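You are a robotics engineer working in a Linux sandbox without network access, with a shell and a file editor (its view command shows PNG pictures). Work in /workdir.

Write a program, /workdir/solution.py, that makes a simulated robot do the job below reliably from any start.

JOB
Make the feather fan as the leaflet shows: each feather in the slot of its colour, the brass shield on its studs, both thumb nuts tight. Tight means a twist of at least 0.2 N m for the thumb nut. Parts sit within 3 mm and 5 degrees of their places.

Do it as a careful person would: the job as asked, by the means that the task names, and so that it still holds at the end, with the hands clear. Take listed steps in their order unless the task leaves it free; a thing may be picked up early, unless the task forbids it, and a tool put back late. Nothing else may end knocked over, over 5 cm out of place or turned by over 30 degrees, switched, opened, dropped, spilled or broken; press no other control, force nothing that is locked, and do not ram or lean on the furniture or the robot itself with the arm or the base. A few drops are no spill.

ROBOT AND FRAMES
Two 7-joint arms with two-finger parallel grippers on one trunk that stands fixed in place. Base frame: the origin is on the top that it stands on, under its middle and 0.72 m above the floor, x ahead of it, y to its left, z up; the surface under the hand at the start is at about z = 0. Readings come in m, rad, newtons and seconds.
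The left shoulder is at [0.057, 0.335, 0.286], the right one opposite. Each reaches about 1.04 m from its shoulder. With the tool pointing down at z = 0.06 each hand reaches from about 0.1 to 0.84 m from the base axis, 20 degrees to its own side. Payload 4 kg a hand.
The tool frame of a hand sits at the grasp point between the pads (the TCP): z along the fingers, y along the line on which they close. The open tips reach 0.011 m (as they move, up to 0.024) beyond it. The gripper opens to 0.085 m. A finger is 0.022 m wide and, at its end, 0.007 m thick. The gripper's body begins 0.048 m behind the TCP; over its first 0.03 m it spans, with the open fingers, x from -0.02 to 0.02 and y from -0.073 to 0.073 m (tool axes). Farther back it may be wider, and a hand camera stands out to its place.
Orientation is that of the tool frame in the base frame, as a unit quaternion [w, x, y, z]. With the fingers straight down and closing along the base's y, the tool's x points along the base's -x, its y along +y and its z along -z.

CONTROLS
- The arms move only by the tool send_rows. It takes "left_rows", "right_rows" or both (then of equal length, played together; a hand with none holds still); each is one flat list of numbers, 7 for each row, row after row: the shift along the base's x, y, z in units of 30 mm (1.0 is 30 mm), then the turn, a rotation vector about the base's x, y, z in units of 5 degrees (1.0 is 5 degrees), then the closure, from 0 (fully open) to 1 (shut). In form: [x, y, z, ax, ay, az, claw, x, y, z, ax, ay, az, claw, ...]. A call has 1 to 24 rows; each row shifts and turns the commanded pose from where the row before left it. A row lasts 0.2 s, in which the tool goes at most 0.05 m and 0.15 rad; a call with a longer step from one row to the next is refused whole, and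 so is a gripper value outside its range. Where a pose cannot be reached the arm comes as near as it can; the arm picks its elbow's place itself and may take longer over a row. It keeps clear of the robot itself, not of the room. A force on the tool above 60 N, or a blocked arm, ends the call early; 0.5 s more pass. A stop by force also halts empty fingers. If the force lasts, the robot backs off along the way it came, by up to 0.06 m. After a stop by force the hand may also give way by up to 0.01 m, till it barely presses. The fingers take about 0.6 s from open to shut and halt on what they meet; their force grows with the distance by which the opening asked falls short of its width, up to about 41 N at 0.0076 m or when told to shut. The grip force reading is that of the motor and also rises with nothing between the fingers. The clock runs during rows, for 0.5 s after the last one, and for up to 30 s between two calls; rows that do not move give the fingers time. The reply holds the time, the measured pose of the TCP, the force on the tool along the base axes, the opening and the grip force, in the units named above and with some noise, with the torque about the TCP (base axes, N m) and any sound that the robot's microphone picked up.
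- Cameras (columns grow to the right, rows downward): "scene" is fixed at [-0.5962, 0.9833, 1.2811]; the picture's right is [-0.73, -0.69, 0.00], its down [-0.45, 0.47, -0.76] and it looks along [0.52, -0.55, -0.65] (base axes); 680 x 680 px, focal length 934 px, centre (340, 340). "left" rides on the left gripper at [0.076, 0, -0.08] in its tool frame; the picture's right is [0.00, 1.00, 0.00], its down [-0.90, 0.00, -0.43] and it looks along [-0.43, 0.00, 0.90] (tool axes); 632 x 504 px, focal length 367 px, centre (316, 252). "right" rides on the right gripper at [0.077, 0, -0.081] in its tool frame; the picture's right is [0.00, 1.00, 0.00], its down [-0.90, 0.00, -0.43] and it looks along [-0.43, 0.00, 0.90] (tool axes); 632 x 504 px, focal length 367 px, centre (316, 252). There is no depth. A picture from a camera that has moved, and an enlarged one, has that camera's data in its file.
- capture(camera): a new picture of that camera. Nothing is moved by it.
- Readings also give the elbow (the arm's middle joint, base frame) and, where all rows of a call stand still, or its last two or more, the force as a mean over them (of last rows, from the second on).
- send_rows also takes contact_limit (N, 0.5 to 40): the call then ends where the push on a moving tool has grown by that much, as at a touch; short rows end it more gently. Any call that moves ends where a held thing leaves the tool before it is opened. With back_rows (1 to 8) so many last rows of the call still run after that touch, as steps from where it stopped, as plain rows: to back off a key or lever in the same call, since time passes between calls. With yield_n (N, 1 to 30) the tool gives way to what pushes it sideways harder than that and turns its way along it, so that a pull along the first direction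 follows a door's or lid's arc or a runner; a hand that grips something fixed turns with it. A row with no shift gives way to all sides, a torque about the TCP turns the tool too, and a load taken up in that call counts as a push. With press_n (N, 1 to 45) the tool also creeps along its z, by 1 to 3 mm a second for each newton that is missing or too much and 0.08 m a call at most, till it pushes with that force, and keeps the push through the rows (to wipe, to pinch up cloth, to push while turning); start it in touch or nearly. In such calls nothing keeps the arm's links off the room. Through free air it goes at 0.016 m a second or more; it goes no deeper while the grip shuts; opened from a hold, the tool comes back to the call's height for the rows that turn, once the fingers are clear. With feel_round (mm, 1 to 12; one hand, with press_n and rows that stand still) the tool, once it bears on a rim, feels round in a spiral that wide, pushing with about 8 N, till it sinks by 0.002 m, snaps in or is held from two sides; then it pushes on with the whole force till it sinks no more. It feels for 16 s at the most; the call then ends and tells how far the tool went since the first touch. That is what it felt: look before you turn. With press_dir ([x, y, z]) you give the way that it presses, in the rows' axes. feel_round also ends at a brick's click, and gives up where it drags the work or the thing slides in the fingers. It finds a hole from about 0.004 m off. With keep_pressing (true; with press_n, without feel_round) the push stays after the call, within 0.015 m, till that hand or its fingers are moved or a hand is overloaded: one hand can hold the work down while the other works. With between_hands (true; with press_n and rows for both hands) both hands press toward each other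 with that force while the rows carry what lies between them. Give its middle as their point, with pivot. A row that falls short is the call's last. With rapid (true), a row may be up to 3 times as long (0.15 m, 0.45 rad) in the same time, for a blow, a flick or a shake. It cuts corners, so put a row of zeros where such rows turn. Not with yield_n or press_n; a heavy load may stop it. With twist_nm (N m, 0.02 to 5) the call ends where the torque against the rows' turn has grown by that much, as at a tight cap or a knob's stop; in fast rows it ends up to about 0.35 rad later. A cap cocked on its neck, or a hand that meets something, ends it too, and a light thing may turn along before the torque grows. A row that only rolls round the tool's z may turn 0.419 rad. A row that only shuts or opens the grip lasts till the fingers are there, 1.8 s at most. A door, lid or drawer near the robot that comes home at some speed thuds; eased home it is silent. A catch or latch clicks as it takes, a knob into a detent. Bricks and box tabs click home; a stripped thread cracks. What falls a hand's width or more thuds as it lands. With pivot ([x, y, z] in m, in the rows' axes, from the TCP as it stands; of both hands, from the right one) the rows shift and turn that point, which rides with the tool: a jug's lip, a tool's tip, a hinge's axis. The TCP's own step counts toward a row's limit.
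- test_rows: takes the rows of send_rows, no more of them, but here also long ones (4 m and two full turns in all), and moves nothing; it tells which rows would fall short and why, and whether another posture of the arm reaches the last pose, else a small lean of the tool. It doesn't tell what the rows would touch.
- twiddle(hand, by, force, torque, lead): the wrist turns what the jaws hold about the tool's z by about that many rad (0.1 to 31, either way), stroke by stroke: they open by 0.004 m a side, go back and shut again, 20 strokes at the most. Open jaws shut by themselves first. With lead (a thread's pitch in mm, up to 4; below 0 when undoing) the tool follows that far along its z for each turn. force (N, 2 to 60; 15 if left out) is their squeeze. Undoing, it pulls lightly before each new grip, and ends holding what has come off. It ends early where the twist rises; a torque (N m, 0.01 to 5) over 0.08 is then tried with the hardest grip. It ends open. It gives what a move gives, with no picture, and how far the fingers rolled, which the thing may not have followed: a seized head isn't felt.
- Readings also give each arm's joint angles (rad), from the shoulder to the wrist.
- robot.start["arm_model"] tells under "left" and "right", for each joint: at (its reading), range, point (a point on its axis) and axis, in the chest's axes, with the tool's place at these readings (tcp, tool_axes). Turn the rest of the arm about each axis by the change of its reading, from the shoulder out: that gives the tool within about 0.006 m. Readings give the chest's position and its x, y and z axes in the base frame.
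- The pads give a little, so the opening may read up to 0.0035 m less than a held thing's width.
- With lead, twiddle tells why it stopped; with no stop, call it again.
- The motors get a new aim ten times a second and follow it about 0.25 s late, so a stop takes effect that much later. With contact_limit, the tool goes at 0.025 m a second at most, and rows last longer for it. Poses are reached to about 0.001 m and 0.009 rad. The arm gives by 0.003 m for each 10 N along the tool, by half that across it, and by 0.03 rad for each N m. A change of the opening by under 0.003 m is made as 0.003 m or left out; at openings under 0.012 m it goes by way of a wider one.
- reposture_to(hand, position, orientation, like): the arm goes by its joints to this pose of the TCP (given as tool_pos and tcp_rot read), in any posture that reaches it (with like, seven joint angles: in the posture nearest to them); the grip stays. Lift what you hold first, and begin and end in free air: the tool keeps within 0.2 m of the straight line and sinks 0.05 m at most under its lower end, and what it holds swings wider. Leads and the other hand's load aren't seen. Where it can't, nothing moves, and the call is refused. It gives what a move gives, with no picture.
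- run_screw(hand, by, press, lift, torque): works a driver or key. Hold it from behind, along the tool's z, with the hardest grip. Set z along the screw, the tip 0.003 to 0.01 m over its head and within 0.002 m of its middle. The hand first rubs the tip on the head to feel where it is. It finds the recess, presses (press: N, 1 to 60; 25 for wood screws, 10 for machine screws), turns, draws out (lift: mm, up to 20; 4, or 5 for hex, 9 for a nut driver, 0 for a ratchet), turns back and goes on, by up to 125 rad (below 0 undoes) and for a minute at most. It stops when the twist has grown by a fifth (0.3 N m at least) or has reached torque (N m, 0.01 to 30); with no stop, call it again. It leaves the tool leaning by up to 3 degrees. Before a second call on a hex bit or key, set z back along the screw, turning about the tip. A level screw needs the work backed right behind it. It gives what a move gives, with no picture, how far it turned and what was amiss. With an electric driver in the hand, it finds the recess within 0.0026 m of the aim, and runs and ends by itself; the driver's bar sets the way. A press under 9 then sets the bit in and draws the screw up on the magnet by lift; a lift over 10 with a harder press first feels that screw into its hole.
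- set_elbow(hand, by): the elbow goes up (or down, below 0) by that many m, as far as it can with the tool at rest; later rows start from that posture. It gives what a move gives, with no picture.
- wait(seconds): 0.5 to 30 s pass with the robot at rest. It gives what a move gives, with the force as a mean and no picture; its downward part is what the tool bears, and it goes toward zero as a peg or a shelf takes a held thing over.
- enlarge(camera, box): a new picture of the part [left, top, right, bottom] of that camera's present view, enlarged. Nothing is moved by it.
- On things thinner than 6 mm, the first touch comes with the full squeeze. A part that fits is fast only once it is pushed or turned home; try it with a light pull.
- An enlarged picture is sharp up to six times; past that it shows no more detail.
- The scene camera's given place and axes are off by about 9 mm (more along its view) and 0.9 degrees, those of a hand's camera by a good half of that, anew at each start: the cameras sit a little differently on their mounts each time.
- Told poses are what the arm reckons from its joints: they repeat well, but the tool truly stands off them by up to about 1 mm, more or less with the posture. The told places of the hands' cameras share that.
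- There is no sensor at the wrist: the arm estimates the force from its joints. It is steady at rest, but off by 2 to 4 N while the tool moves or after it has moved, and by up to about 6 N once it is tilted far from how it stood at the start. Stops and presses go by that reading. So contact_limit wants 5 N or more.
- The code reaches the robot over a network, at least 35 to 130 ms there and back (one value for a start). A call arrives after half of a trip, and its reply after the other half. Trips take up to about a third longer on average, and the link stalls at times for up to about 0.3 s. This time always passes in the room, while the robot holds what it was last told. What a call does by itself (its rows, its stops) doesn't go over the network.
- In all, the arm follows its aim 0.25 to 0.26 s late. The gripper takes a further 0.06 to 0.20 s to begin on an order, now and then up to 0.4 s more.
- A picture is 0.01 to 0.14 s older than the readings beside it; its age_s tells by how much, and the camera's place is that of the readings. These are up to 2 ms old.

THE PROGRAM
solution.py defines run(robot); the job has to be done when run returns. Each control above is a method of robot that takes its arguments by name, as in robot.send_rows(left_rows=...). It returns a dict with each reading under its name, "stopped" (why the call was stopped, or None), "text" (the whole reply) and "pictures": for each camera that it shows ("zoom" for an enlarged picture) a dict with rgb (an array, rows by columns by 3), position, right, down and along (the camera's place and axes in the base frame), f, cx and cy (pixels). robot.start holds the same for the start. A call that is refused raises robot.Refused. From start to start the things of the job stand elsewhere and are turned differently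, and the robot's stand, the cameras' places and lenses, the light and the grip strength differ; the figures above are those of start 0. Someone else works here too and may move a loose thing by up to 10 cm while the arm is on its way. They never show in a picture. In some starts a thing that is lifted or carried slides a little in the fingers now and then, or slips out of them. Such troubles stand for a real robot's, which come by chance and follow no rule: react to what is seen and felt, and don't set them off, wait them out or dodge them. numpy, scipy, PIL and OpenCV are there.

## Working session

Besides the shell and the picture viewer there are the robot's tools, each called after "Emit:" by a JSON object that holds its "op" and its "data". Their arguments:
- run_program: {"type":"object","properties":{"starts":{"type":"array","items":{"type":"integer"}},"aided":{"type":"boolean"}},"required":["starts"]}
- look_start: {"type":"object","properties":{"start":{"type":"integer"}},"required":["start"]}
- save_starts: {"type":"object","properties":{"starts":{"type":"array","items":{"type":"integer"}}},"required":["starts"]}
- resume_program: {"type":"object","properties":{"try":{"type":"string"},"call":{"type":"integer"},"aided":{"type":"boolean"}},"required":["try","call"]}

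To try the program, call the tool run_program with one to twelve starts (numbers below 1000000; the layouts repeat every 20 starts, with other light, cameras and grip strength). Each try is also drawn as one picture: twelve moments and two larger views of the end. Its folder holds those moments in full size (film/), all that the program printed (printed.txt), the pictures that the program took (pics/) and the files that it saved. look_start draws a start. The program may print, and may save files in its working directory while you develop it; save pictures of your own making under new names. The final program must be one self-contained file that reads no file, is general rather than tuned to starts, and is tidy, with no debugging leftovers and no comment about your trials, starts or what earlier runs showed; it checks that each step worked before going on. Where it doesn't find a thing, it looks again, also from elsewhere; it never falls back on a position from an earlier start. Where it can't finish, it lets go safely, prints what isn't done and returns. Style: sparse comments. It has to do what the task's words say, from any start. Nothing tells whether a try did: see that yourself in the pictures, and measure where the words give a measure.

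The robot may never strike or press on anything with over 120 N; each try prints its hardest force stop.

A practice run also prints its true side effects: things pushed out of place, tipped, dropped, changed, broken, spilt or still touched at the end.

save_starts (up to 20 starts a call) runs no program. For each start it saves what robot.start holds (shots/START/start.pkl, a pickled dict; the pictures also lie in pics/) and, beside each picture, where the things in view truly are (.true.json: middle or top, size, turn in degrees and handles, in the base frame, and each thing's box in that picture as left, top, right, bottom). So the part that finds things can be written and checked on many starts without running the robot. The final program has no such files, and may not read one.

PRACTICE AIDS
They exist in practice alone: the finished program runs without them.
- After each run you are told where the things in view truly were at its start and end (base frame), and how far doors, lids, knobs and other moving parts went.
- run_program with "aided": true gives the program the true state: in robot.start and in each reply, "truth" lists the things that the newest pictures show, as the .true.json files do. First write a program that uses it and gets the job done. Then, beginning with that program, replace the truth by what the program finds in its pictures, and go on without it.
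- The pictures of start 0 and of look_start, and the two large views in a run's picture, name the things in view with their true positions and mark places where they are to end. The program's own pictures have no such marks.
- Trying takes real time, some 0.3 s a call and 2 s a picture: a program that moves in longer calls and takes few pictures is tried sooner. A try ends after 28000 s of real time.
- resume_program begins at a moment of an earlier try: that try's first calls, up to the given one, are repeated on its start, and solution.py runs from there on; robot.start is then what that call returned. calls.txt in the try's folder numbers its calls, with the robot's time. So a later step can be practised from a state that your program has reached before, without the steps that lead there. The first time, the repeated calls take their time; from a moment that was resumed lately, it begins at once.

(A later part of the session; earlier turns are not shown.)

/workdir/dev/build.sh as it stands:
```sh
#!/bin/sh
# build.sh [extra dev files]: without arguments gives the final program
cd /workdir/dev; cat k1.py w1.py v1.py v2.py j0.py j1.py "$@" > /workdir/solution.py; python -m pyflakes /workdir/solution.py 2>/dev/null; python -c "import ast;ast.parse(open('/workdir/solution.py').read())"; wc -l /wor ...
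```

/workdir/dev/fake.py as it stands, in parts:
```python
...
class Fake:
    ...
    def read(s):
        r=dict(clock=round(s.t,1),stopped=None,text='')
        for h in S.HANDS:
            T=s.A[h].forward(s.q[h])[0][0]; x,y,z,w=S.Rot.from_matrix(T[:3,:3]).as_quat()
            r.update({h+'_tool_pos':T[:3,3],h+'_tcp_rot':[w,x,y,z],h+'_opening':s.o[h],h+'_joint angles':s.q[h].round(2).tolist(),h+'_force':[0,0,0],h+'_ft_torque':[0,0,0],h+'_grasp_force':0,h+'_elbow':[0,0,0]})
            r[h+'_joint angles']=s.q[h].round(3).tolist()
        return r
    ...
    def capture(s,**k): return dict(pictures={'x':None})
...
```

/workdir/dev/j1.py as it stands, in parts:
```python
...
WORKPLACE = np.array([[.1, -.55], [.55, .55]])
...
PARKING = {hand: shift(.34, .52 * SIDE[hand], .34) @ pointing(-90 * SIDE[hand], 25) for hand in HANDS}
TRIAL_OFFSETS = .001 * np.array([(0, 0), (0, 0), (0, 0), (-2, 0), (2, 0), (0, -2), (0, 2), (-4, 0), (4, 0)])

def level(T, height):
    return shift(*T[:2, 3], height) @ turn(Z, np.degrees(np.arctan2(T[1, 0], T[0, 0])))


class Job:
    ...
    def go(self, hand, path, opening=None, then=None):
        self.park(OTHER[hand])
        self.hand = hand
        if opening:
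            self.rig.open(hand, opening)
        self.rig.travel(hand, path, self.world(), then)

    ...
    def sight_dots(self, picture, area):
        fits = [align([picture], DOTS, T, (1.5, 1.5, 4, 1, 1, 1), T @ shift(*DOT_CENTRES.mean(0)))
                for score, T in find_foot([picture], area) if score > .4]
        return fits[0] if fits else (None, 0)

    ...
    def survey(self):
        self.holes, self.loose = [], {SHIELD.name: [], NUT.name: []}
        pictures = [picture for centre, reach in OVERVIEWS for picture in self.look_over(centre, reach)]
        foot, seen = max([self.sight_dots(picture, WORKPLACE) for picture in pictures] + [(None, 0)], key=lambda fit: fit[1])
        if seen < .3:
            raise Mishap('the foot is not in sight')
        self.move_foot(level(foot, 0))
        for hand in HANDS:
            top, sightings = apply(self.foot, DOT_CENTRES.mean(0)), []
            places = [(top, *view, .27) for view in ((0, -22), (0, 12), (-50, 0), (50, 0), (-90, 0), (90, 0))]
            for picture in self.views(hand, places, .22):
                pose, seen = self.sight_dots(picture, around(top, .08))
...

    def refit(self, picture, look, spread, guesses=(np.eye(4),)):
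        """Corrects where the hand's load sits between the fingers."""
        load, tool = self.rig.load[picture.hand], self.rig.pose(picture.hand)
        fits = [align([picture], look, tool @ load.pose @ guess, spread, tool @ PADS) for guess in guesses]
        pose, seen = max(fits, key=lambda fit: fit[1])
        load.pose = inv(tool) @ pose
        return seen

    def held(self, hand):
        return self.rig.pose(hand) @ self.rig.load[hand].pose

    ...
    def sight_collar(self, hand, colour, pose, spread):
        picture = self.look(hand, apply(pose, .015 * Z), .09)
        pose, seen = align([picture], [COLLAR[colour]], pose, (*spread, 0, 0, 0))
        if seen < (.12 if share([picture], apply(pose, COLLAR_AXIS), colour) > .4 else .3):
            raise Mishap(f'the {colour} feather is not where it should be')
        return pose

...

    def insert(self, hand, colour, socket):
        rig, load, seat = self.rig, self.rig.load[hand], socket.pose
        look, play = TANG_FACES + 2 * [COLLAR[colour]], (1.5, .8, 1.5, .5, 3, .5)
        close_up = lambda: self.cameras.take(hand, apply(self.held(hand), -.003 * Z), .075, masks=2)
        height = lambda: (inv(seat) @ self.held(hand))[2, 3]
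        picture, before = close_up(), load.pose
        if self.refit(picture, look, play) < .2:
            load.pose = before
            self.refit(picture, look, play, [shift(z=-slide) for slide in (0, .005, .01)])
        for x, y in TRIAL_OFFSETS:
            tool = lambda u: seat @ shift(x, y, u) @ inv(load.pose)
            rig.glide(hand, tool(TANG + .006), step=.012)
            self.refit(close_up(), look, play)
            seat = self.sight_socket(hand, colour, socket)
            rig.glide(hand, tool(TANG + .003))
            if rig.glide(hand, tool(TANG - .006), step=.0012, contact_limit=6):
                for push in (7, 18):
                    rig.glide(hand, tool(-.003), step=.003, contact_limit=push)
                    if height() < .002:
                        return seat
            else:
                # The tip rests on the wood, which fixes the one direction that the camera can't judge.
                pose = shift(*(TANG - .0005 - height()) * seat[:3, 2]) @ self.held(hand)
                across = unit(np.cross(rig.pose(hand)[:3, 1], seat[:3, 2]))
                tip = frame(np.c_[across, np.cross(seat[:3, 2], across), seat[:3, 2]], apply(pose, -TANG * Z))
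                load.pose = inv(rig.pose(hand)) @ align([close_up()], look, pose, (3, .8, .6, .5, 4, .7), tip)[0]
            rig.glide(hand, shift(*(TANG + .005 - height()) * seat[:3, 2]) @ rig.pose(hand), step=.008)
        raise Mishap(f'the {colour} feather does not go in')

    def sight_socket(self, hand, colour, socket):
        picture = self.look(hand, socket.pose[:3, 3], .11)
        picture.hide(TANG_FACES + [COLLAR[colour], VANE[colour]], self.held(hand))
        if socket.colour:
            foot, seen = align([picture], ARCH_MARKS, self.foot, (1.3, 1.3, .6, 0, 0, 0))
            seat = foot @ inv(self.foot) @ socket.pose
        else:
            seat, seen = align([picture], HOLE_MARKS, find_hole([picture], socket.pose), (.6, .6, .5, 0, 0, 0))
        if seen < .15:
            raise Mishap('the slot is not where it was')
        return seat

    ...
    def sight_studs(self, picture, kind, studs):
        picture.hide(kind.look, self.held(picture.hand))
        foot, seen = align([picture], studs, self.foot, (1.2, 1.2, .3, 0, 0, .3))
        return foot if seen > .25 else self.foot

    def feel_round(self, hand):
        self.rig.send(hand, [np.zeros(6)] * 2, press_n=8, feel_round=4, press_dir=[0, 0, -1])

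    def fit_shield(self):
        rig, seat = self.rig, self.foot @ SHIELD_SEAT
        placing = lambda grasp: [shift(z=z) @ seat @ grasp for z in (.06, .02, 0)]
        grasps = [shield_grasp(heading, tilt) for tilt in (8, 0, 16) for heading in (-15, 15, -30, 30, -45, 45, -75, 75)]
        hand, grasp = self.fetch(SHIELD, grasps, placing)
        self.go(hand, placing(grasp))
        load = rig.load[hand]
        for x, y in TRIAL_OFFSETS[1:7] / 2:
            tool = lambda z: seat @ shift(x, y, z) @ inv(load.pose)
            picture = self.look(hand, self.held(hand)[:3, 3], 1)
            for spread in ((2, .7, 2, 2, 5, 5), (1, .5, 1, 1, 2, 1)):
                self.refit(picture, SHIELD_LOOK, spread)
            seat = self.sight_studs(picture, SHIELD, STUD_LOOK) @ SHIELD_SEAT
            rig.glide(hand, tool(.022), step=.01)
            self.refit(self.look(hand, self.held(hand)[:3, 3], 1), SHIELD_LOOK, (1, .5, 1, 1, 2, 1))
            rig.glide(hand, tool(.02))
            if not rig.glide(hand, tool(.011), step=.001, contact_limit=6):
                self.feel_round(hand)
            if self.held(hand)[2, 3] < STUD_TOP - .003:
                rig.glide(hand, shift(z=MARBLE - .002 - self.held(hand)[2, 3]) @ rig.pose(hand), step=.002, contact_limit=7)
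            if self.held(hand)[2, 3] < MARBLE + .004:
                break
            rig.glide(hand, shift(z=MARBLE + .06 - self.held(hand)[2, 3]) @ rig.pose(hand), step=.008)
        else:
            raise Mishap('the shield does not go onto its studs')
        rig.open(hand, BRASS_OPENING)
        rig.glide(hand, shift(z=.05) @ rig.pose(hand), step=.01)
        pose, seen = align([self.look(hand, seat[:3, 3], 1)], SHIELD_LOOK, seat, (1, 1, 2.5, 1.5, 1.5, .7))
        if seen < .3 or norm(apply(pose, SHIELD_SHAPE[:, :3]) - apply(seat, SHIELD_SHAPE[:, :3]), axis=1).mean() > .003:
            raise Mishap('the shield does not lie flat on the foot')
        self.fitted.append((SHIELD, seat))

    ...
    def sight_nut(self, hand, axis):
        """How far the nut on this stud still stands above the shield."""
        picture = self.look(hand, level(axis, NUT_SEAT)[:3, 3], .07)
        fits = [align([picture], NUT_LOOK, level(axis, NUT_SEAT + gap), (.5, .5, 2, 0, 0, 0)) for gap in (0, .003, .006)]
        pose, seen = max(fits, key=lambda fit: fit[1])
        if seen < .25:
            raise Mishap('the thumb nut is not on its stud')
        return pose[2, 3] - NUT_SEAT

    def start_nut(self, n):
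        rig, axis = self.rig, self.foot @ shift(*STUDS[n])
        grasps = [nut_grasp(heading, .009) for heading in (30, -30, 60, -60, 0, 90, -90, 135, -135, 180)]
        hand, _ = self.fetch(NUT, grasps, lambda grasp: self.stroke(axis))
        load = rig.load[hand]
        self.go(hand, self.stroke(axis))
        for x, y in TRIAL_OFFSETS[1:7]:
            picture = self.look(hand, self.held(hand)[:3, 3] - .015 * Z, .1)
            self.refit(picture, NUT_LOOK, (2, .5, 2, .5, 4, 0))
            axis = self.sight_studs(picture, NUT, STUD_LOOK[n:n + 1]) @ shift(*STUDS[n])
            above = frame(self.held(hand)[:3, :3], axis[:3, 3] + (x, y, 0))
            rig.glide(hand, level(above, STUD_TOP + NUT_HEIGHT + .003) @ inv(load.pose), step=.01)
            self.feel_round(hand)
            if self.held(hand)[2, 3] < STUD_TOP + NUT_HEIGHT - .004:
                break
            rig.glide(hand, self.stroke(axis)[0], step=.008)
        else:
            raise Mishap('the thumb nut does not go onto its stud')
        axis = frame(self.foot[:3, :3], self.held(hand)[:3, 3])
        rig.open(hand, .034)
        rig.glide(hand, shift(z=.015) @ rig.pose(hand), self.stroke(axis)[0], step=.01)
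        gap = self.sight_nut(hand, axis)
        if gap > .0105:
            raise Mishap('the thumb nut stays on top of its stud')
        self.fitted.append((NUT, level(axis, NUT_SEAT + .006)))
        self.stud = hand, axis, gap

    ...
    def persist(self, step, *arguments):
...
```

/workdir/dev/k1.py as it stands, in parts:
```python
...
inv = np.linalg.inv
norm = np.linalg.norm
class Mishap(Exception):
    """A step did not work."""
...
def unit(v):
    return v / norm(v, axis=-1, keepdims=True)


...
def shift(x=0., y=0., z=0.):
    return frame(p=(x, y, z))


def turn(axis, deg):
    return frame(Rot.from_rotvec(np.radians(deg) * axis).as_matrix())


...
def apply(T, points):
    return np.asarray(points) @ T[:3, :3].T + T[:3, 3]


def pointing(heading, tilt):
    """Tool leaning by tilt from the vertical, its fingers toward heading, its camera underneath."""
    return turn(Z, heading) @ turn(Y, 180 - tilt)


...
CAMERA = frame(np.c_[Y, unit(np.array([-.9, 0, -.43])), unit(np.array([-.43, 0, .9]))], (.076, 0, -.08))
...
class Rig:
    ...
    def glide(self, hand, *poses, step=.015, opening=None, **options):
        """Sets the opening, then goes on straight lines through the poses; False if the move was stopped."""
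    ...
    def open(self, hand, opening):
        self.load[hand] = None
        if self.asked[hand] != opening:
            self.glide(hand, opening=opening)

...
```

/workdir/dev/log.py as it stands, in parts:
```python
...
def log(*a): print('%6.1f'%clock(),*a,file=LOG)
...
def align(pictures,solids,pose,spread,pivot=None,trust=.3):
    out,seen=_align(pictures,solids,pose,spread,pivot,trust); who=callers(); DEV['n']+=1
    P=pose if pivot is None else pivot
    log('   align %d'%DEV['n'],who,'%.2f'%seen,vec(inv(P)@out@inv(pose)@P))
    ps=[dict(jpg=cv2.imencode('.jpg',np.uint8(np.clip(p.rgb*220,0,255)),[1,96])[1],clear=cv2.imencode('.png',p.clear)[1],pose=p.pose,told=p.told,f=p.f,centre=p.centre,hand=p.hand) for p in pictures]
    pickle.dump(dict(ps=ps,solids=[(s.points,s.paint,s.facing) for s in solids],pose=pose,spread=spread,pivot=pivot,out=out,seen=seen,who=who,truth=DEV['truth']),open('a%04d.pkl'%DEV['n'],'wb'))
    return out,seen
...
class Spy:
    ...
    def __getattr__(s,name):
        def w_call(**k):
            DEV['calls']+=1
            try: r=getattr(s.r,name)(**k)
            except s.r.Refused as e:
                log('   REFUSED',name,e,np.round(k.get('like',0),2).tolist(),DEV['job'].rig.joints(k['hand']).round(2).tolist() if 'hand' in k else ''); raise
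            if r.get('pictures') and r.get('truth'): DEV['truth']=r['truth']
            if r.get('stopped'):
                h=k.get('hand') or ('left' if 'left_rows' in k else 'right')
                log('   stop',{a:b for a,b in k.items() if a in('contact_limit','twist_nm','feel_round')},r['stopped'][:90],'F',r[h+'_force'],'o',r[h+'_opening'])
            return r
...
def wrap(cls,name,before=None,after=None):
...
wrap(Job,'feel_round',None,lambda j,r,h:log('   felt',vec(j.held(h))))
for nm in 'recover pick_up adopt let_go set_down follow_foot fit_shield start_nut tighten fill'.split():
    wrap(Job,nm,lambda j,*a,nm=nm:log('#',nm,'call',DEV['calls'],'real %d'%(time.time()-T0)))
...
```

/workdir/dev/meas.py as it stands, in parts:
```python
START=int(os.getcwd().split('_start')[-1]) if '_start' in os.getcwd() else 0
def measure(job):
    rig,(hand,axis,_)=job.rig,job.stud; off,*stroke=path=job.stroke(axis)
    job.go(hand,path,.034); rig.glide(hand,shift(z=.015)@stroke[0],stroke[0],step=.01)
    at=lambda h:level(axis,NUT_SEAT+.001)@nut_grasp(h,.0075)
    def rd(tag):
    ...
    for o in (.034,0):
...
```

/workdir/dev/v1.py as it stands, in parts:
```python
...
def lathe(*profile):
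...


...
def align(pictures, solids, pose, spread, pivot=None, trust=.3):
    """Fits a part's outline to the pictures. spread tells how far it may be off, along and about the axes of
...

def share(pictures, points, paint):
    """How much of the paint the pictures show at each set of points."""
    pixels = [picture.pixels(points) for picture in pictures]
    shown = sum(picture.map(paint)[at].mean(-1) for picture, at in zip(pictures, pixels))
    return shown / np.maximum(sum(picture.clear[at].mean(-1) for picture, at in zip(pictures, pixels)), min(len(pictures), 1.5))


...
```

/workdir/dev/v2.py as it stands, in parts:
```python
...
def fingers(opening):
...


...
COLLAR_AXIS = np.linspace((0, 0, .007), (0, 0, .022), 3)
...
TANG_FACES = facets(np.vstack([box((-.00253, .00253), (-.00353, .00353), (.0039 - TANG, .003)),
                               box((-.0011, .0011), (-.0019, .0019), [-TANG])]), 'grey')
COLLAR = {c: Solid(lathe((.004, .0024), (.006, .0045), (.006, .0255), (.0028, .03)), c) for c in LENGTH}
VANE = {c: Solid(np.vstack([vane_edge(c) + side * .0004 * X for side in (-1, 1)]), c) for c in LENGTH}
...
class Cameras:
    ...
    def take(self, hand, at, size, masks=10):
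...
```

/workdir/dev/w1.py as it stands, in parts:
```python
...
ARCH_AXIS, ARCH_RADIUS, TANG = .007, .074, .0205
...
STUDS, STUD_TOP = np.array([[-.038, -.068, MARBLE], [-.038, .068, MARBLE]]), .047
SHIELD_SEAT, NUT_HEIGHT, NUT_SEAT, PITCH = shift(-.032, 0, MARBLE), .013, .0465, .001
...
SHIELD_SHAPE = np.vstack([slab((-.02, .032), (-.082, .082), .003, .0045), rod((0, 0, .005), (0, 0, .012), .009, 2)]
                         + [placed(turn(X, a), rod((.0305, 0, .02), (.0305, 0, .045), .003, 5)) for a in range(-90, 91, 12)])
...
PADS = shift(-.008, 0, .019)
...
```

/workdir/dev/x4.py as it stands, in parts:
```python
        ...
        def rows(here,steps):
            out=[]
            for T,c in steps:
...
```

```bash
cd /workdir/dev; for s in 019_start21 020_start34 020_start35; do sed -n '/# fit_shield/,/END/p' ../runs/$s/log.txt | sed 's/  */ /g' | grep -v "route\|twist_nm\| M o" | cut -c1-170 | head -42; echo; done; grep -n "green feather is not" -B8 -A6 ../runs/020_start30/log.txt | sed 's/  */ /g' | cut -c1-170
```

```text
 809.6 # fit_shield call 419 real 1578
 828.7 align 133 fetch<fit_shield 0.48 [-2. -0.3 -0.6 0.1 0.1 0.2]
 833.0 align 134 fetch<fit_shield 0.38 [ 0.8 -0.3 0.4 0.2 -0.1 0. ]
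 840.2 fetched shield left (-30, 8) 0.0178
 848.6 align 135 refit<fit_shield 0.50 [ 0.4 0.1 0.3 0.1 1.6 -0.4]
 848.6 align 136 refit<fit_shield 0.50 [-0. 0. 0. 0. 0. -0.]
 848.6 align 137 sight_studs<fit_shield 0.25 [-0.1 0.5 -0. 0. 0. -0. ]
 850.2 align 138 refit<fit_shield 0.38 [-0.9 -0. -0.1 0. -1. 0.7]
 853.8 stop {'contact_limit': 7} stopped in row 7 (left hand): the force on the tool changed by as much as was asked; the c F [-0.4, 0.2, -4.4] o 0.0178
 858.8 align 139 fit_shield<persist 0.40 [ 1. -0. 2.3 0.4 0.3 0.2]
 858.8 # start_nut call 442 real 1670
 888.6 align 140 fetch<start_nut 0.50 [ 0.8 -0.5 -1.6 -0.6 0.2 -0.1]
 892.8 align 141 fetch<start_nut 0.46 [ 0.4 0.8 0. -0.1 0.2 -0. ]
 900.2 fetched thumb nut right (60, 8) 0.0252
 905.3 align 142 refit<start_nut 0.48 [ 1.1 0.1 -1.5 -0.2 0.9 -0. ]
 905.3 align 143 sight_studs<start_nut 0.33 [ 0.1 -0. -0. 0. 0. 0. ]
 906.9 stop {'feel_round': 4} stopped in row 2 (right hand): it sank and bears again, or is held from two sides; the com F [-0.2, 2.4, -0.8] o 0.0248
 910.7 felt [270.3 15.5 54.9 0.4 -0.3 -20.1]
 913.5 align 144 sight_nut<start_nut 0.12 [-0.1 0.4 0.1 0. 0. 0. ]
 913.5 align 145 sight_nut<start_nut 0.30 [0.3 0.6 5.2 0. 0. 0. ]
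 913.5 align 146 sight_nut<start_nut 0.28 [0.3 0.1 2.6 0. 0. 0. ]
 913.5 nut gap 8.2 [([0.271, 0.017, 0.046], -106.0, 0)]
 913.5 # tighten call 463 real 1770
 914.8 align 147 sight_nut<tighten 0.12 [-0. 0.4 0.1 0. 0. 0. ]
 914.8 align 148 sight_nut<tighten 0.31 [0.3 0.6 5.3 0. 0. 0. ]
 914.8 align 149 sight_nut<tighten 0.31 [0.2 0.5 2.5 0. 0. 0. ]
 914.8 nut gap 8.3 [([0.271, 0.017, 0.046], -106.0, 0)]
 971.5 align 150 sight_nut<tighten 0.13 [-0. -0. -1.9 0. 0. 0. ]
 971.5 align 151 sight_nut<tighten 0.29 [0.4 0.3 3.3 0. 0. 0. ]
 971.5 align 152 sight_nut<tighten 0.29 [0.3 0.2 0.4 0. 0. 0. ]
 971.5 nut gap 6.3 [([0.271, 0.016, 0.045], -26.0, 0)]
1028.9 align 153 sight_nut<tighten 0.29 [ 1. -0.2 4.4 0. 0. 0. ]
1028.9 align 154 sight_nut<tighten 0.29 [ 0.9 -0.2 1.6 0. 0. 0. ]
1028.9 align 155 sight_nut<tighten 0.28 [ 0.7 -0.4 -1.1 0. 0. 0. ]
1028.9 nut gap 4.4 [([0.271, 0.016, 0.043], 59.0, 0)]
1085.1 align 156 sight_nut<tighten 0.28 [ 1. -0.2 2.9 0. 0. 0. ]
1085.1 align 157 sight_nut<tighten 0.28 [ 0.9 -0.3 0. 0. 0. 0. ]
1085.1 align 158 sight_nut<tighten 0.28 [ 0.8 -0.3 -2.8 0. 0. 0. ]
1085.1 nut gap 2.9 [([0.271, 0.016, 0.041], 138.0, 0)]
1116.2 align 159 sight_nut<tighten 0.29 [ 0.9 -0.2 2.2 0. 0. 0. ]
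1116.2 align 160 sight_nut<tighten 0.29 [ 0.8 -0.3 -0.7 0. 0. 0. ]
1116.2 align 161 sight_nut<tighten 0.28 [ 0.7 -0.4 -3.5 0. 0. 0. ]

 96.5 # fit_shield call 35 real 124
 123.6 align 16 fetch<fit_shield 0.48 [ 1.2 -1. -1. 0.1 -0.1 0.4]
 127.9 align 17 fetch<fit_shield 0.41 [-0.2 0. -0. 0.1 0.1 0. ]
 134.8 fetched shield left (-30, 8) 0.018
 139.1 align 18 refit<fit_shield 0.52 [-0.5 0.5 0.9 -0.1 1.1 -0.1]
 139.1 align 19 refit<fit_shield 0.53 [-0.1 0.1 0.1 0. -0. 0. ]
 139.1 align 20 sight_studs<fit_shield 0.26 [ 0. -0.5 0. 0. 0. -0. ]
 140.6 align 21 refit<fit_shield 0.44 [-0.3 -0.1 -0.1 0.3 -0.2 0.1]
 141.5 stop {'contact_limit': 6} stopped in row 10 (left hand): the force on the tool changed by as much as was asked; the F [1.6, -0.1, -0.5] o 0.018
 144.4 stop {'feel_round': 4} stopped in row 2 (left hand): it sank and bears again, or is held from two sides; the comm F [-0.8, -0.5, -0.7] o 0.018
 151.6 felt [279.2 85.3 30.3 0.1 0.4 -0.2]
 155.5 align 22 fit_shield<persist 0.46 [ 2.5 0.8 0.7 0.5 -0.5 0.4]
 155.5 # start_nut call 58 real 210
 176.6 align 23 fetch<start_nut 0.41 [-0.2 1.2 -0. -0. 0.1 -0.5]
 180.9 align 24 fetch<start_nut 0.46 [ 0.5 -0.7 -0.2 0. 0.2 0. ]
 188.3 fetched thumb nut right (30, 8) 0.0255
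 190.8 align 25 refit<start_nut 0.48 [ 1.5 0.4 -2. -0. 1. -0. ]
 190.8 align 26 sight_studs<start_nut 0.29 [ 0.8 -0.6 0. 0. 0. 0.1]
 209.9 felt [271.5 16.6 51.8 0.8 -1.1 5.2]
 213.0 align 27 sight_nut<start_nut 0.13 [-0.2 0.1 -2.1 0. 0. -0. ]
 213.0 align 28 sight_nut<start_nut 0.34 [ 0.2 0.2 3.5 0. 0. -0. ]
 213.0 align 29 sight_nut<start_nut 0.35 [ 0.1 0.1 0.7 0. 0. -0. ]
 213.0 nut gap 6.7 [([0.272, 0.017, 0.046], -77.0, 0)]
 213.0 # tighten call 77 real 305
 214.1 align 30 sight_nut<tighten 0.13 [-0.2 -0. -2. 0. 0. -0. ]
 214.1 align 31 sight_nut<tighten 0.33 [ 0.3 0.2 3.5 0. 0. -0. ]
 214.1 align 32 sight_nut<tighten 0.33 [ 0.2 0.1 0.7 0. 0. -0. ]
 214.1 nut gap 6.7 [([0.272, 0.017, 0.046], -77.0, 0)]
 268.1 align 33 sight_nut<tighten 0.32 [ 0.5 0.3 4.3 0. 0. -0. ]
 268.1 align 34 sight_nut<tighten 0.31 [ 0.3 0.1 1.8 0. 0. -0. ]
 268.1 align 35 sight_nut<tighten 0.31 [ 0.2 0. -1.1 0. 0. -0. ]
 268.1 nut gap 4.3 [([0.272, 0.017, 0.045], 2.0, 0)]
 328.4 align 36 sight_nut<tighten 0.31 [ 0.4 0. 3. 0. 0. -0. ]
 328.4 align 37 sight_nut<tighten 0.31 [ 0.4 0. 0. 0. 0. -0. ]
 328.4 align 38 sight_nut<tighten 0.31 [ 0.2 -0. -2.8 0. 0. -0. ]
 328.4 nut gap 3.0 [([0.272, 0.017, 0.043], 90.0, 0)]
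 386.8 align 39 sight_nut<tighten 0.32 [-0.1 0.1 1.4 0. 0. -0. ]
 386.8 align 40 sight_nut<tighten 0.32 [-0.3 0. -1.4 0. 0. -0. ]
 386.8 align 41 sight_nut<tighten 0.32 [-0.3 0. -4.3 0. 0. -0. ]
 386.8 nut gap 1.7 [([0.272, 0.017, 0.041], 166.0, 0)]
 436.6 align 42 sight_nut<tighten 0.31 [ 0.3 0.2 -0.2 0. 0. -0. ]
 436.6 align 43 sight_nut<tighten 0.30 [-0.2 -0.1 -2.2 0. 0. -0. ]

 94.2 # fit_shield call 35 real 132
 120.0 align 16 fetch<fit_shield 0.51 [-1.4 0.8 1.5 -0.5 -0.2 0.1]
 124.1 align 17 fetch<fit_shield 0.42 [-0.9 0.7 1.3 0.4 0. 0.1]
 131.2 fetched shield left (-30, 8) 0.018
 135.2 align 18 refit<fit_shield 0.50 [ 0. 0.2 0.2 0. 0.9 -0.2]
 135.2 align 19 refit<fit_shield 0.50 [-0. 0. 0. -0. 0. -0.]
 135.2 align 20 sight_studs<fit_shield 0.23 [-0.1 -0.2 -0. 0. 0. -0. ]
 136.8 align 21 refit<fit_shield 0.47 [-0.1 0.1 -0.2 0. 0. -0. ]
 137.7 stop {'contact_limit': 6} stopped in row 6 (left hand): the force on the tool changed by as much as was asked; the c F [0.1, 1.2, -0.2] o 0.018
 157.9 felt [278.4 84. 30.2 -0.3 -1. -0.2]
 157.9 stop {'contact_limit': 7} stopped in row 1 (left hand): the force on the tool changed by as much as was asked; the c F [2.2, 0.1, -2.0] o 0.018
 161.9 align 22 fit_shield<persist 0.46 [-1.9 1.3 0.8 0.2 -0. 0.3]
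 161.9 # start_nut call 58 real 238
 181.2 align 23 fetch<start_nut 0.47 [-0.8 1.7 -0.9 -0.4 0.1 -0.2]
 185.5 align 24 fetch<start_nut 0.51 [ 1. 1.1 -0.5 -0.3 0.4 -0. ]
 192.6 fetched thumb nut right (30, 8) 0.0256
 194.2 align 25 refit<start_nut 0.53 [ 0.4 -0.5 -0.4 0. 0.9 -0. ]
 194.2 align 26 sight_studs<start_nut 0.28 [ 0.8 0.3 0. 0. 0. -0.1]
 213.4 felt [273.4 153.5 51.5 0.1 -0.7 6.5]
 216.4 align 27 sight_nut<start_nut 0.36 [0.4 0.5 5.4 0. 0. 0. ]
 216.4 align 28 sight_nut<start_nut 0.35 [0.2 0.3 2.7 0. 0. 0. ]
 216.4 align 29 sight_nut<start_nut 0.35 [ 0.1 0.2 -0.1 0. 0. 0. ]
 216.4 nut gap 5.4 [([0.272, 0.153, 0.046], -74.0, 0)]
 216.4 # tighten call 77 real 334
 217.5 align 30 sight_nut<tighten 0.35 [0.4 0.2 5.3 0. 0. 0. ]
 217.5 align 31 sight_nut<tighten 0.35 [0.3 0.1 2.5 0. 0. 0. ]
 217.5 align 32 sight_nut<tighten 0.35 [ 0.1 -0.1 -0.1 0. 0. 0. ]
 217.5 nut gap 5.3 [([0.272, 0.153, 0.046], -74.0, 0)]
 274.0 align 33 sight_nut<tighten 0.33 [0.3 0.6 3.6 0. 0. 0. ]
 274.0 align 34 sight_nut<tighten 0.34 [-0. 0.3 1.4 0. 0. 0. ]
 274.0 align 35 sight_nut<tighten 0.34 [-0.1 0.2 -1.4 0. 0. 0. ]
 274.0 nut gap 4.6 [([0.272, 0.153, 0.045], 7.0, 0)]
 327.8 align 36 sight_nut<tighten 0.36 [0.3 0.7 1.8 0. 0. 0. ]
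 327.8 align 37 sight_nut<tighten 0.35 [ 0.3 0.7 -1.2 0. 0. 0. ]
 327.8 align 38 sight_nut<tighten 0.34 [ 0.2 0.5 -3.9 0. 0. 0. ]
 327.8 nut gap 1.8 [([0.272, 0.153, 0.043], 89.0, 0)]
 381.8 align 39 sight_nut<tighten 0.34 [-0. 0.7 0.8 0. 0. 0. ]
 381.8 align 40 sight_nut<tighten 0.33 [-0.1 0.7 -2.1 0. 0. 0. ]
 381.8 align 41 sight_nut<tighten 0.33 [-0.2 0.6 -4.9 0. 0. 0. ]
 381.8 nut gap 0.8 [([0.272, 0.153, 0.041], 168.0, 0)]
 426.5 align 42 sight_nut<tighten 0.33 [-0.2 0.6 0.2 0. 0. 0. ]
 426.5 align 43 sight_nut<tighten 0.33 [-0.3 0.6 -2.7 0. 0. 0. ]

106- 265.3 align 42 refit<insert 0.34 [ 1.3 -0.1 -0.5 0.4 3.2 -0. ]
107- 267.5 align 43 refit<insert 0.35 [ 0.1 0.3 -0.2 0.4 -0.1 0.1]
108- 267.5 align 44 sight_socket<insert 0.36 [ 0.2 -0.3 0.5 0. 0. -0. ]
109- 267.5 held true-est [ 0.6 6.5 -0.2] yaw -92.0 tilt 27 o 0.0118
110- 270.9 stop {'contact_limit': 7} stopped in row 5 (left hand): the force on the tool changed by as much as was asked; the c F [-0.4, -2.8, 2.4] o 0.0118
111- 273.8 IN u=-1.4
112- 278.8 align 45 sight_collar<deliver 0.30 [ 0.7 -0.3 -1.4 0. 0. -0. ]
113- 278.8 share 0.30 green
114: 278.8 MISHAP sight_collar the green feather is not where it should be [0.0156, 0.0851]
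115- 278.8 # let_go call 146 real 441
116- 283.0 # follow_foot call 148 real 445
117- 293.7 search find_foot<sight_dots green [('0.84', 311, 87, -3)]
118- 293.7 align 46 sight_dots<follow_foot 0.52 [-0.7 -0. 0.5 0.1 0.1 0.5]
119- 293.7 # fill call 152 real 456
120- 293.7 # recover call 152 real 456
```

```bash
cd /workdir/dev; cp j1.py old/j1_020.py; python - <<'E'
s=open('j1.py').read()
a=s.index("    def insert(self"); b=s.index("    def sight_socket(")
s=s[:a]+'''    def insert(self, hand, colour, socket):
        rig, load, seat = self.rig, self.rig.load[hand], socket.pose
        height = lambda: (inv(seat) @ self.held(hand))[2, 3]
        gripped, first_miss = self.sight_tang(hand, colour, load.pose), 0
        x, y, _ = seat[:3, :3].T @ rig.pose(hand)[:3, 2]
        ahead = unit(np.array([x, y, 0]))
        for far, aside in TRIAL_OFFSETS:
            offset = far * np.sign(first_miss) * ahead + aside * np.cross(Z, ahead)
            tool = lambda u: seat @ shift(*offset + u * Z) @ inv(load.pose)
            rig.glide(hand, tool(TANG + .006), step=.012)
            self.sight_tang(hand, colour, gripped)
            seat = self.sight_socket(hand, colour, socket)
            rig.glide(hand, tool(TANG + .003))
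            if rig.glide(hand, tool(TANG - .007), step=.0012, contact_limit=10):
                offset = offset / 2
                rig.glide(hand, tool(-.003), step=.003, contact_limit=9)
                if height() > .002:
                    self.rock(hand, seat)
                    rig.glide(hand, shift(*-(height() + .003) * seat[:3, 2]) @ rig.pose(hand), step=.003, contact_limit=15)
                if height() < .002:
                    return seat
            # A tip that touches early lies farther along the camera's line of sight than it seemed.
            first_miss = first_miss or TANG - .001 - height()
            rig.glide(hand, shift(*(TANG + .005 - height()) * seat[:3, 2]) @ rig.pose(hand), step=.008)
        raise Mishap(f'the {colour} feather does not go in')

    def rock(self, hand, seat):
        """Frees a jammed tang by leaning to and fro about the slot's mouth under a light push."""
        tool, mouth = self.rig.pose(hand), shift(*seat[:3, 3])
        leans = [mouth @ turn(tool[:3, 1], angle) @ inv(mouth) @ tool for angle in (3.5, -3.5, 2, 0)]
        self.rig.glide(hand, *leans, step=.0007, press_n=9, press_dir=(-seat[:3, 2]).tolist())

    def sight_tang(self, hand, colour, gripped):
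        """Finds how the feather sits between the fingers; it may have slid and turned since it sat as gripped."""
        tool, look = self.rig.pose(hand), TANG_FACES + 2 * [COLLAR[colour]]
        picture = self.cameras.take(hand, apply(self.held(hand), -.003 * Z), .075, masks=2)
        fit = lambda pose, spread=(1.2, 1, 1.2, 1.5, 2.5, 1.5): align([picture], look, pose, spread, tool @ PADS)
        slips = [fit(tool @ PADS @ turn(Y, lean) @ inv(PADS) @ gripped @ shift(z=-slide), (2, 1, 2, 2, 4, 2))
                 for lean, slide in product((-7, 0, 7, 14), (.002, .007))]
        (steady, seen), (slipped, better) = fit(tool @ gripped), fit(best_of(slips)[0])
        self.rig.load[hand].pose = inv(tool) @ (slipped if better > seen + .07 else steady)
        return self.rig.load[hand].pose

'''+s[b:]
s=s.replace("TRIAL_OFFSETS = .001 * np.array([(0, 0), (0, 0), (0, 0), (-2, 0), (2, 0), (0, -2), (0, 2), (-4, 0), (4, 0)])",
"TRIAL_OFFSETS = .001 * np.array([(0, 0), (1.8, 0), (-1.8, 0), (3.6, 0), (-3.6, 0), (0, 2), (0, -2)])")
s=s.replace('''    def refit(self, picture, look, spread, guesses=(np.eye(4),)):
        """Corrects where the hand's load sits between the fingers."""
        load, tool = self.rig.load[picture.hand], self.rig.pose(picture.hand)
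        fits = [align([picture], look, tool @ load.pose @ guess, spread, tool @ PADS) for guess in guesses]
        pose, seen = max(fits, key=lambda fit: fit[1])
        load.pose = inv(tool) @ pose
        return seen
''','''    def refit(self, picture, look, spread):
        """Corrects where the hand's load sits between the fingers."""
        load, tool = self.rig.load[picture.hand], self.rig.pose(picture.hand)
        load.pose = inv(tool) @ align([picture], look, tool @ load.pose, spread, tool @ PADS)[0]
''')
s=s.replace("foot, seen = max([self.sight_dots(picture, WORKPLACE) for picture in pictures] + [(None, 0)], key=lambda fit: fit[1])","foot, seen = best_of(self.sight_dots(picture, WORKPLACE) for picture in pictures)")
s=s.replace("pose, seen = max(fits, key=lambda fit: fit[1])","pose, seen = best_of(fits)")
s=s.replace("if seen < (.12 if share([picture], apply(pose, COLLAR_AXIS), colour) > .4 else .3):","if seen < .1 or seen + share([picture], apply(pose, COLLAR_AXIS), colour) / 2 < .3:")
s=s.replace("for x, y in TRIAL_OFFSETS[1:7] / 2:","for x, y in TRIAL_OFFSETS[[0, 0, 1, 2, 5, 6]] / 2:").replace("for x, y in TRIAL_OFFSETS[1:7]:","for x, y in TRIAL_OFFSETS[[0, 0, 1, 2, 5, 6]]:")
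s=s.replace('''            self.feel_round(hand)
            if self.held(hand)[2, 3] < STUD_TOP + NUT_HEIGHT - .004:''','''            if not rig.glide(hand, level(above, STUD_TOP + NUT_HEIGHT - .006) @ inv(load.pose), step=.001, contact_limit=6):
                self.feel_round(hand)
            if self.held(hand)[2, 3] < STUD_TOP + NUT_HEIGHT - .004:''')
s=s.replace('''        if seen < .3 or norm(apply(pose, SHIELD_SHAPE[:, :3]) - apply(seat, SHIELD_SHAPE[:, :3]), axis=1).mean() > .003:''','''        if seen < .25 or np.abs(apply(pose, SHIELD_SHAPE[:, :3]) - apply(seat, SHIELD_SHAPE[:, :3])).mean(0).max() > .0045:''')
s=s.replace("""        if seen < .25:
            raise Mishap('the thumb nut is not on its stud')""","""        if seen < .2:
            raise Mishap('the thumb nut is not on its stud')""")
s=s.replace("return foot if seen > .25 else self.foot","return foot if seen > .2 else self.foot")
open('j1.py','w').write(s)
s=open('v1.py').read()
s=s.replace('''def share(pictures''','''def best_of(fits):
    return max(fits, key=lambda fit: fit[1], default=(None, 0))


def share(pictures''')
open('v1.py','w').write(s)
s=open('v2.py').read()
s=s.replace("lathe((.004, .0024), (.006, .0045), (.006, .0255), (.0028, .03))","lathe((.004, .0025), (.006, .00465), (.006, .0255), (.0028, .03))")
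open('v2.py','w').write(s)
s=open('log.py').read()
s=s.replace("""    P=pose if pivot is None else pivot
    log(""","""    P=pose if pivot is None else pivot
    if who.startswith('sight_tang') and spread[0]==2: DEV['n']-=1; return out,seen
    log(""")
s=s.replace("for nm in 'recover ","wrap(Job,'rock',lambda j,h,s:log('   rock from %.1f'%((inv(s)@j.held(h))[2,3]*1000)),lambda j,r,h,s:log('   rocked to %.1f'%((inv(s)@j.held(h))[2,3]*1000),j.rig.state[h+'_force']))\nfor nm in 'recover ")
s=s.replace("r['stopped'][:90]","r['stopped'][:18 if 'contact_limit' in k else 90]")
open('log.py','w').write(s)
E
cat > e21.py <<'E'
ERR=[(0,0),(5,0),(-5,0),(0,3),(0,-3),(7,1),(-7,-1),(4,-2)]; CUR=dict(k=START,e=(0,0))
def nxt(j,h,c,s): CUR['k']+=1; CUR['e']=ERR[CUR['k']%len(ERR)]; log('   induced',CUR['e'])
_st=Job.sight_tang
def w_st(self,hand,colour,gripped):
    out=_st(self,hand,colour,gripped); tilt,ray=CUR['e']; tip=apply(out,-TANG*Z); d=unit(tip-CAMERA[:3,3])
    self.rig.load[hand].pose=shift(*ray/1000*d)@shift(*tip)@turn(Y,tilt)@shift(*-tip)@out
    return out
def yaw(job,hand,axis): return [(t.get('yaw'),t['centre'][2]) for t in (job.rig.robot.capture(camera=hand).get('truth') or []) if 'nut' in t['name'] and norm(t['centre'][:2]-axis[:2,3])<.03]
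def twiddles(job,torques,by):
    rig,(hand,axis,_)=job.rig,job.stud
    at=level(axis,NUT_SEAT+.001)@shift(z=-.0075)@pointing(0,0)@shift(z=-.023)
    for tq in torques:
        job.go(hand,[shift(z=.05)@at,at],.034); rig.glide(hand,at,step=.01); log('   T before',yaw(job,hand,axis))
        r=rig.robot.twiddle(hand=hand,by=by,torque=tq,lead=1); rig.state=r; rig.asked[hand]=1
        log('   T',tq,r['stopped'],'|',r['text'][:500].replace('\n',' ')); rig.open(hand,.034); log('   T after',yaw(job,hand,axis)); rig.glide(hand,shift(z=.04)@rig.pose(hand))
def experiment(robot):
    job=Job(robot); ok=job.persist(job.survey)
    if START<40:
        Job.sight_tang=w_st; wrap(Job,'insert',nxt)
        print('ok',ok and job.persist(job.fill,job.rows[0]) and job.persist(job.fill,job.rows[1])); return
    ok=ok and job.persist(job.fit_shield) and job.persist(job.start_nut,START%2) and job.persist(job.tighten)
    if ok: twiddles(job,(.2,.3,.4,.6),.5)
    job.persist(job.withdraw); print('ok',ok)
E
./build.sh log.py; python dry.py 2 2>&1 | tail -5; sed -i 's/^def measure.*//;' /dev/null; head -1 meas.py > start.py; ./build.sh log.py start.py e21.py
```

```text
1550 /workdir/solution.py
right [1, 1, 1, 1, 1, 1] 124.85622523828232
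280.6081288311135 15.800965785980225
576.9264473637305 52.39605736732483
792.0009579305886 60.20948505401611
MB 171.348
1574 /workdir/solution.pysed: couldn't edit /dev/null: not a regular file
```

```bash
cd /workdir/dev; sed -i '/offset = offset \/ 2/d' j1.py; ./build.sh log.py start.py e21.py
```

```text
1573 /workdir/solution.py
```

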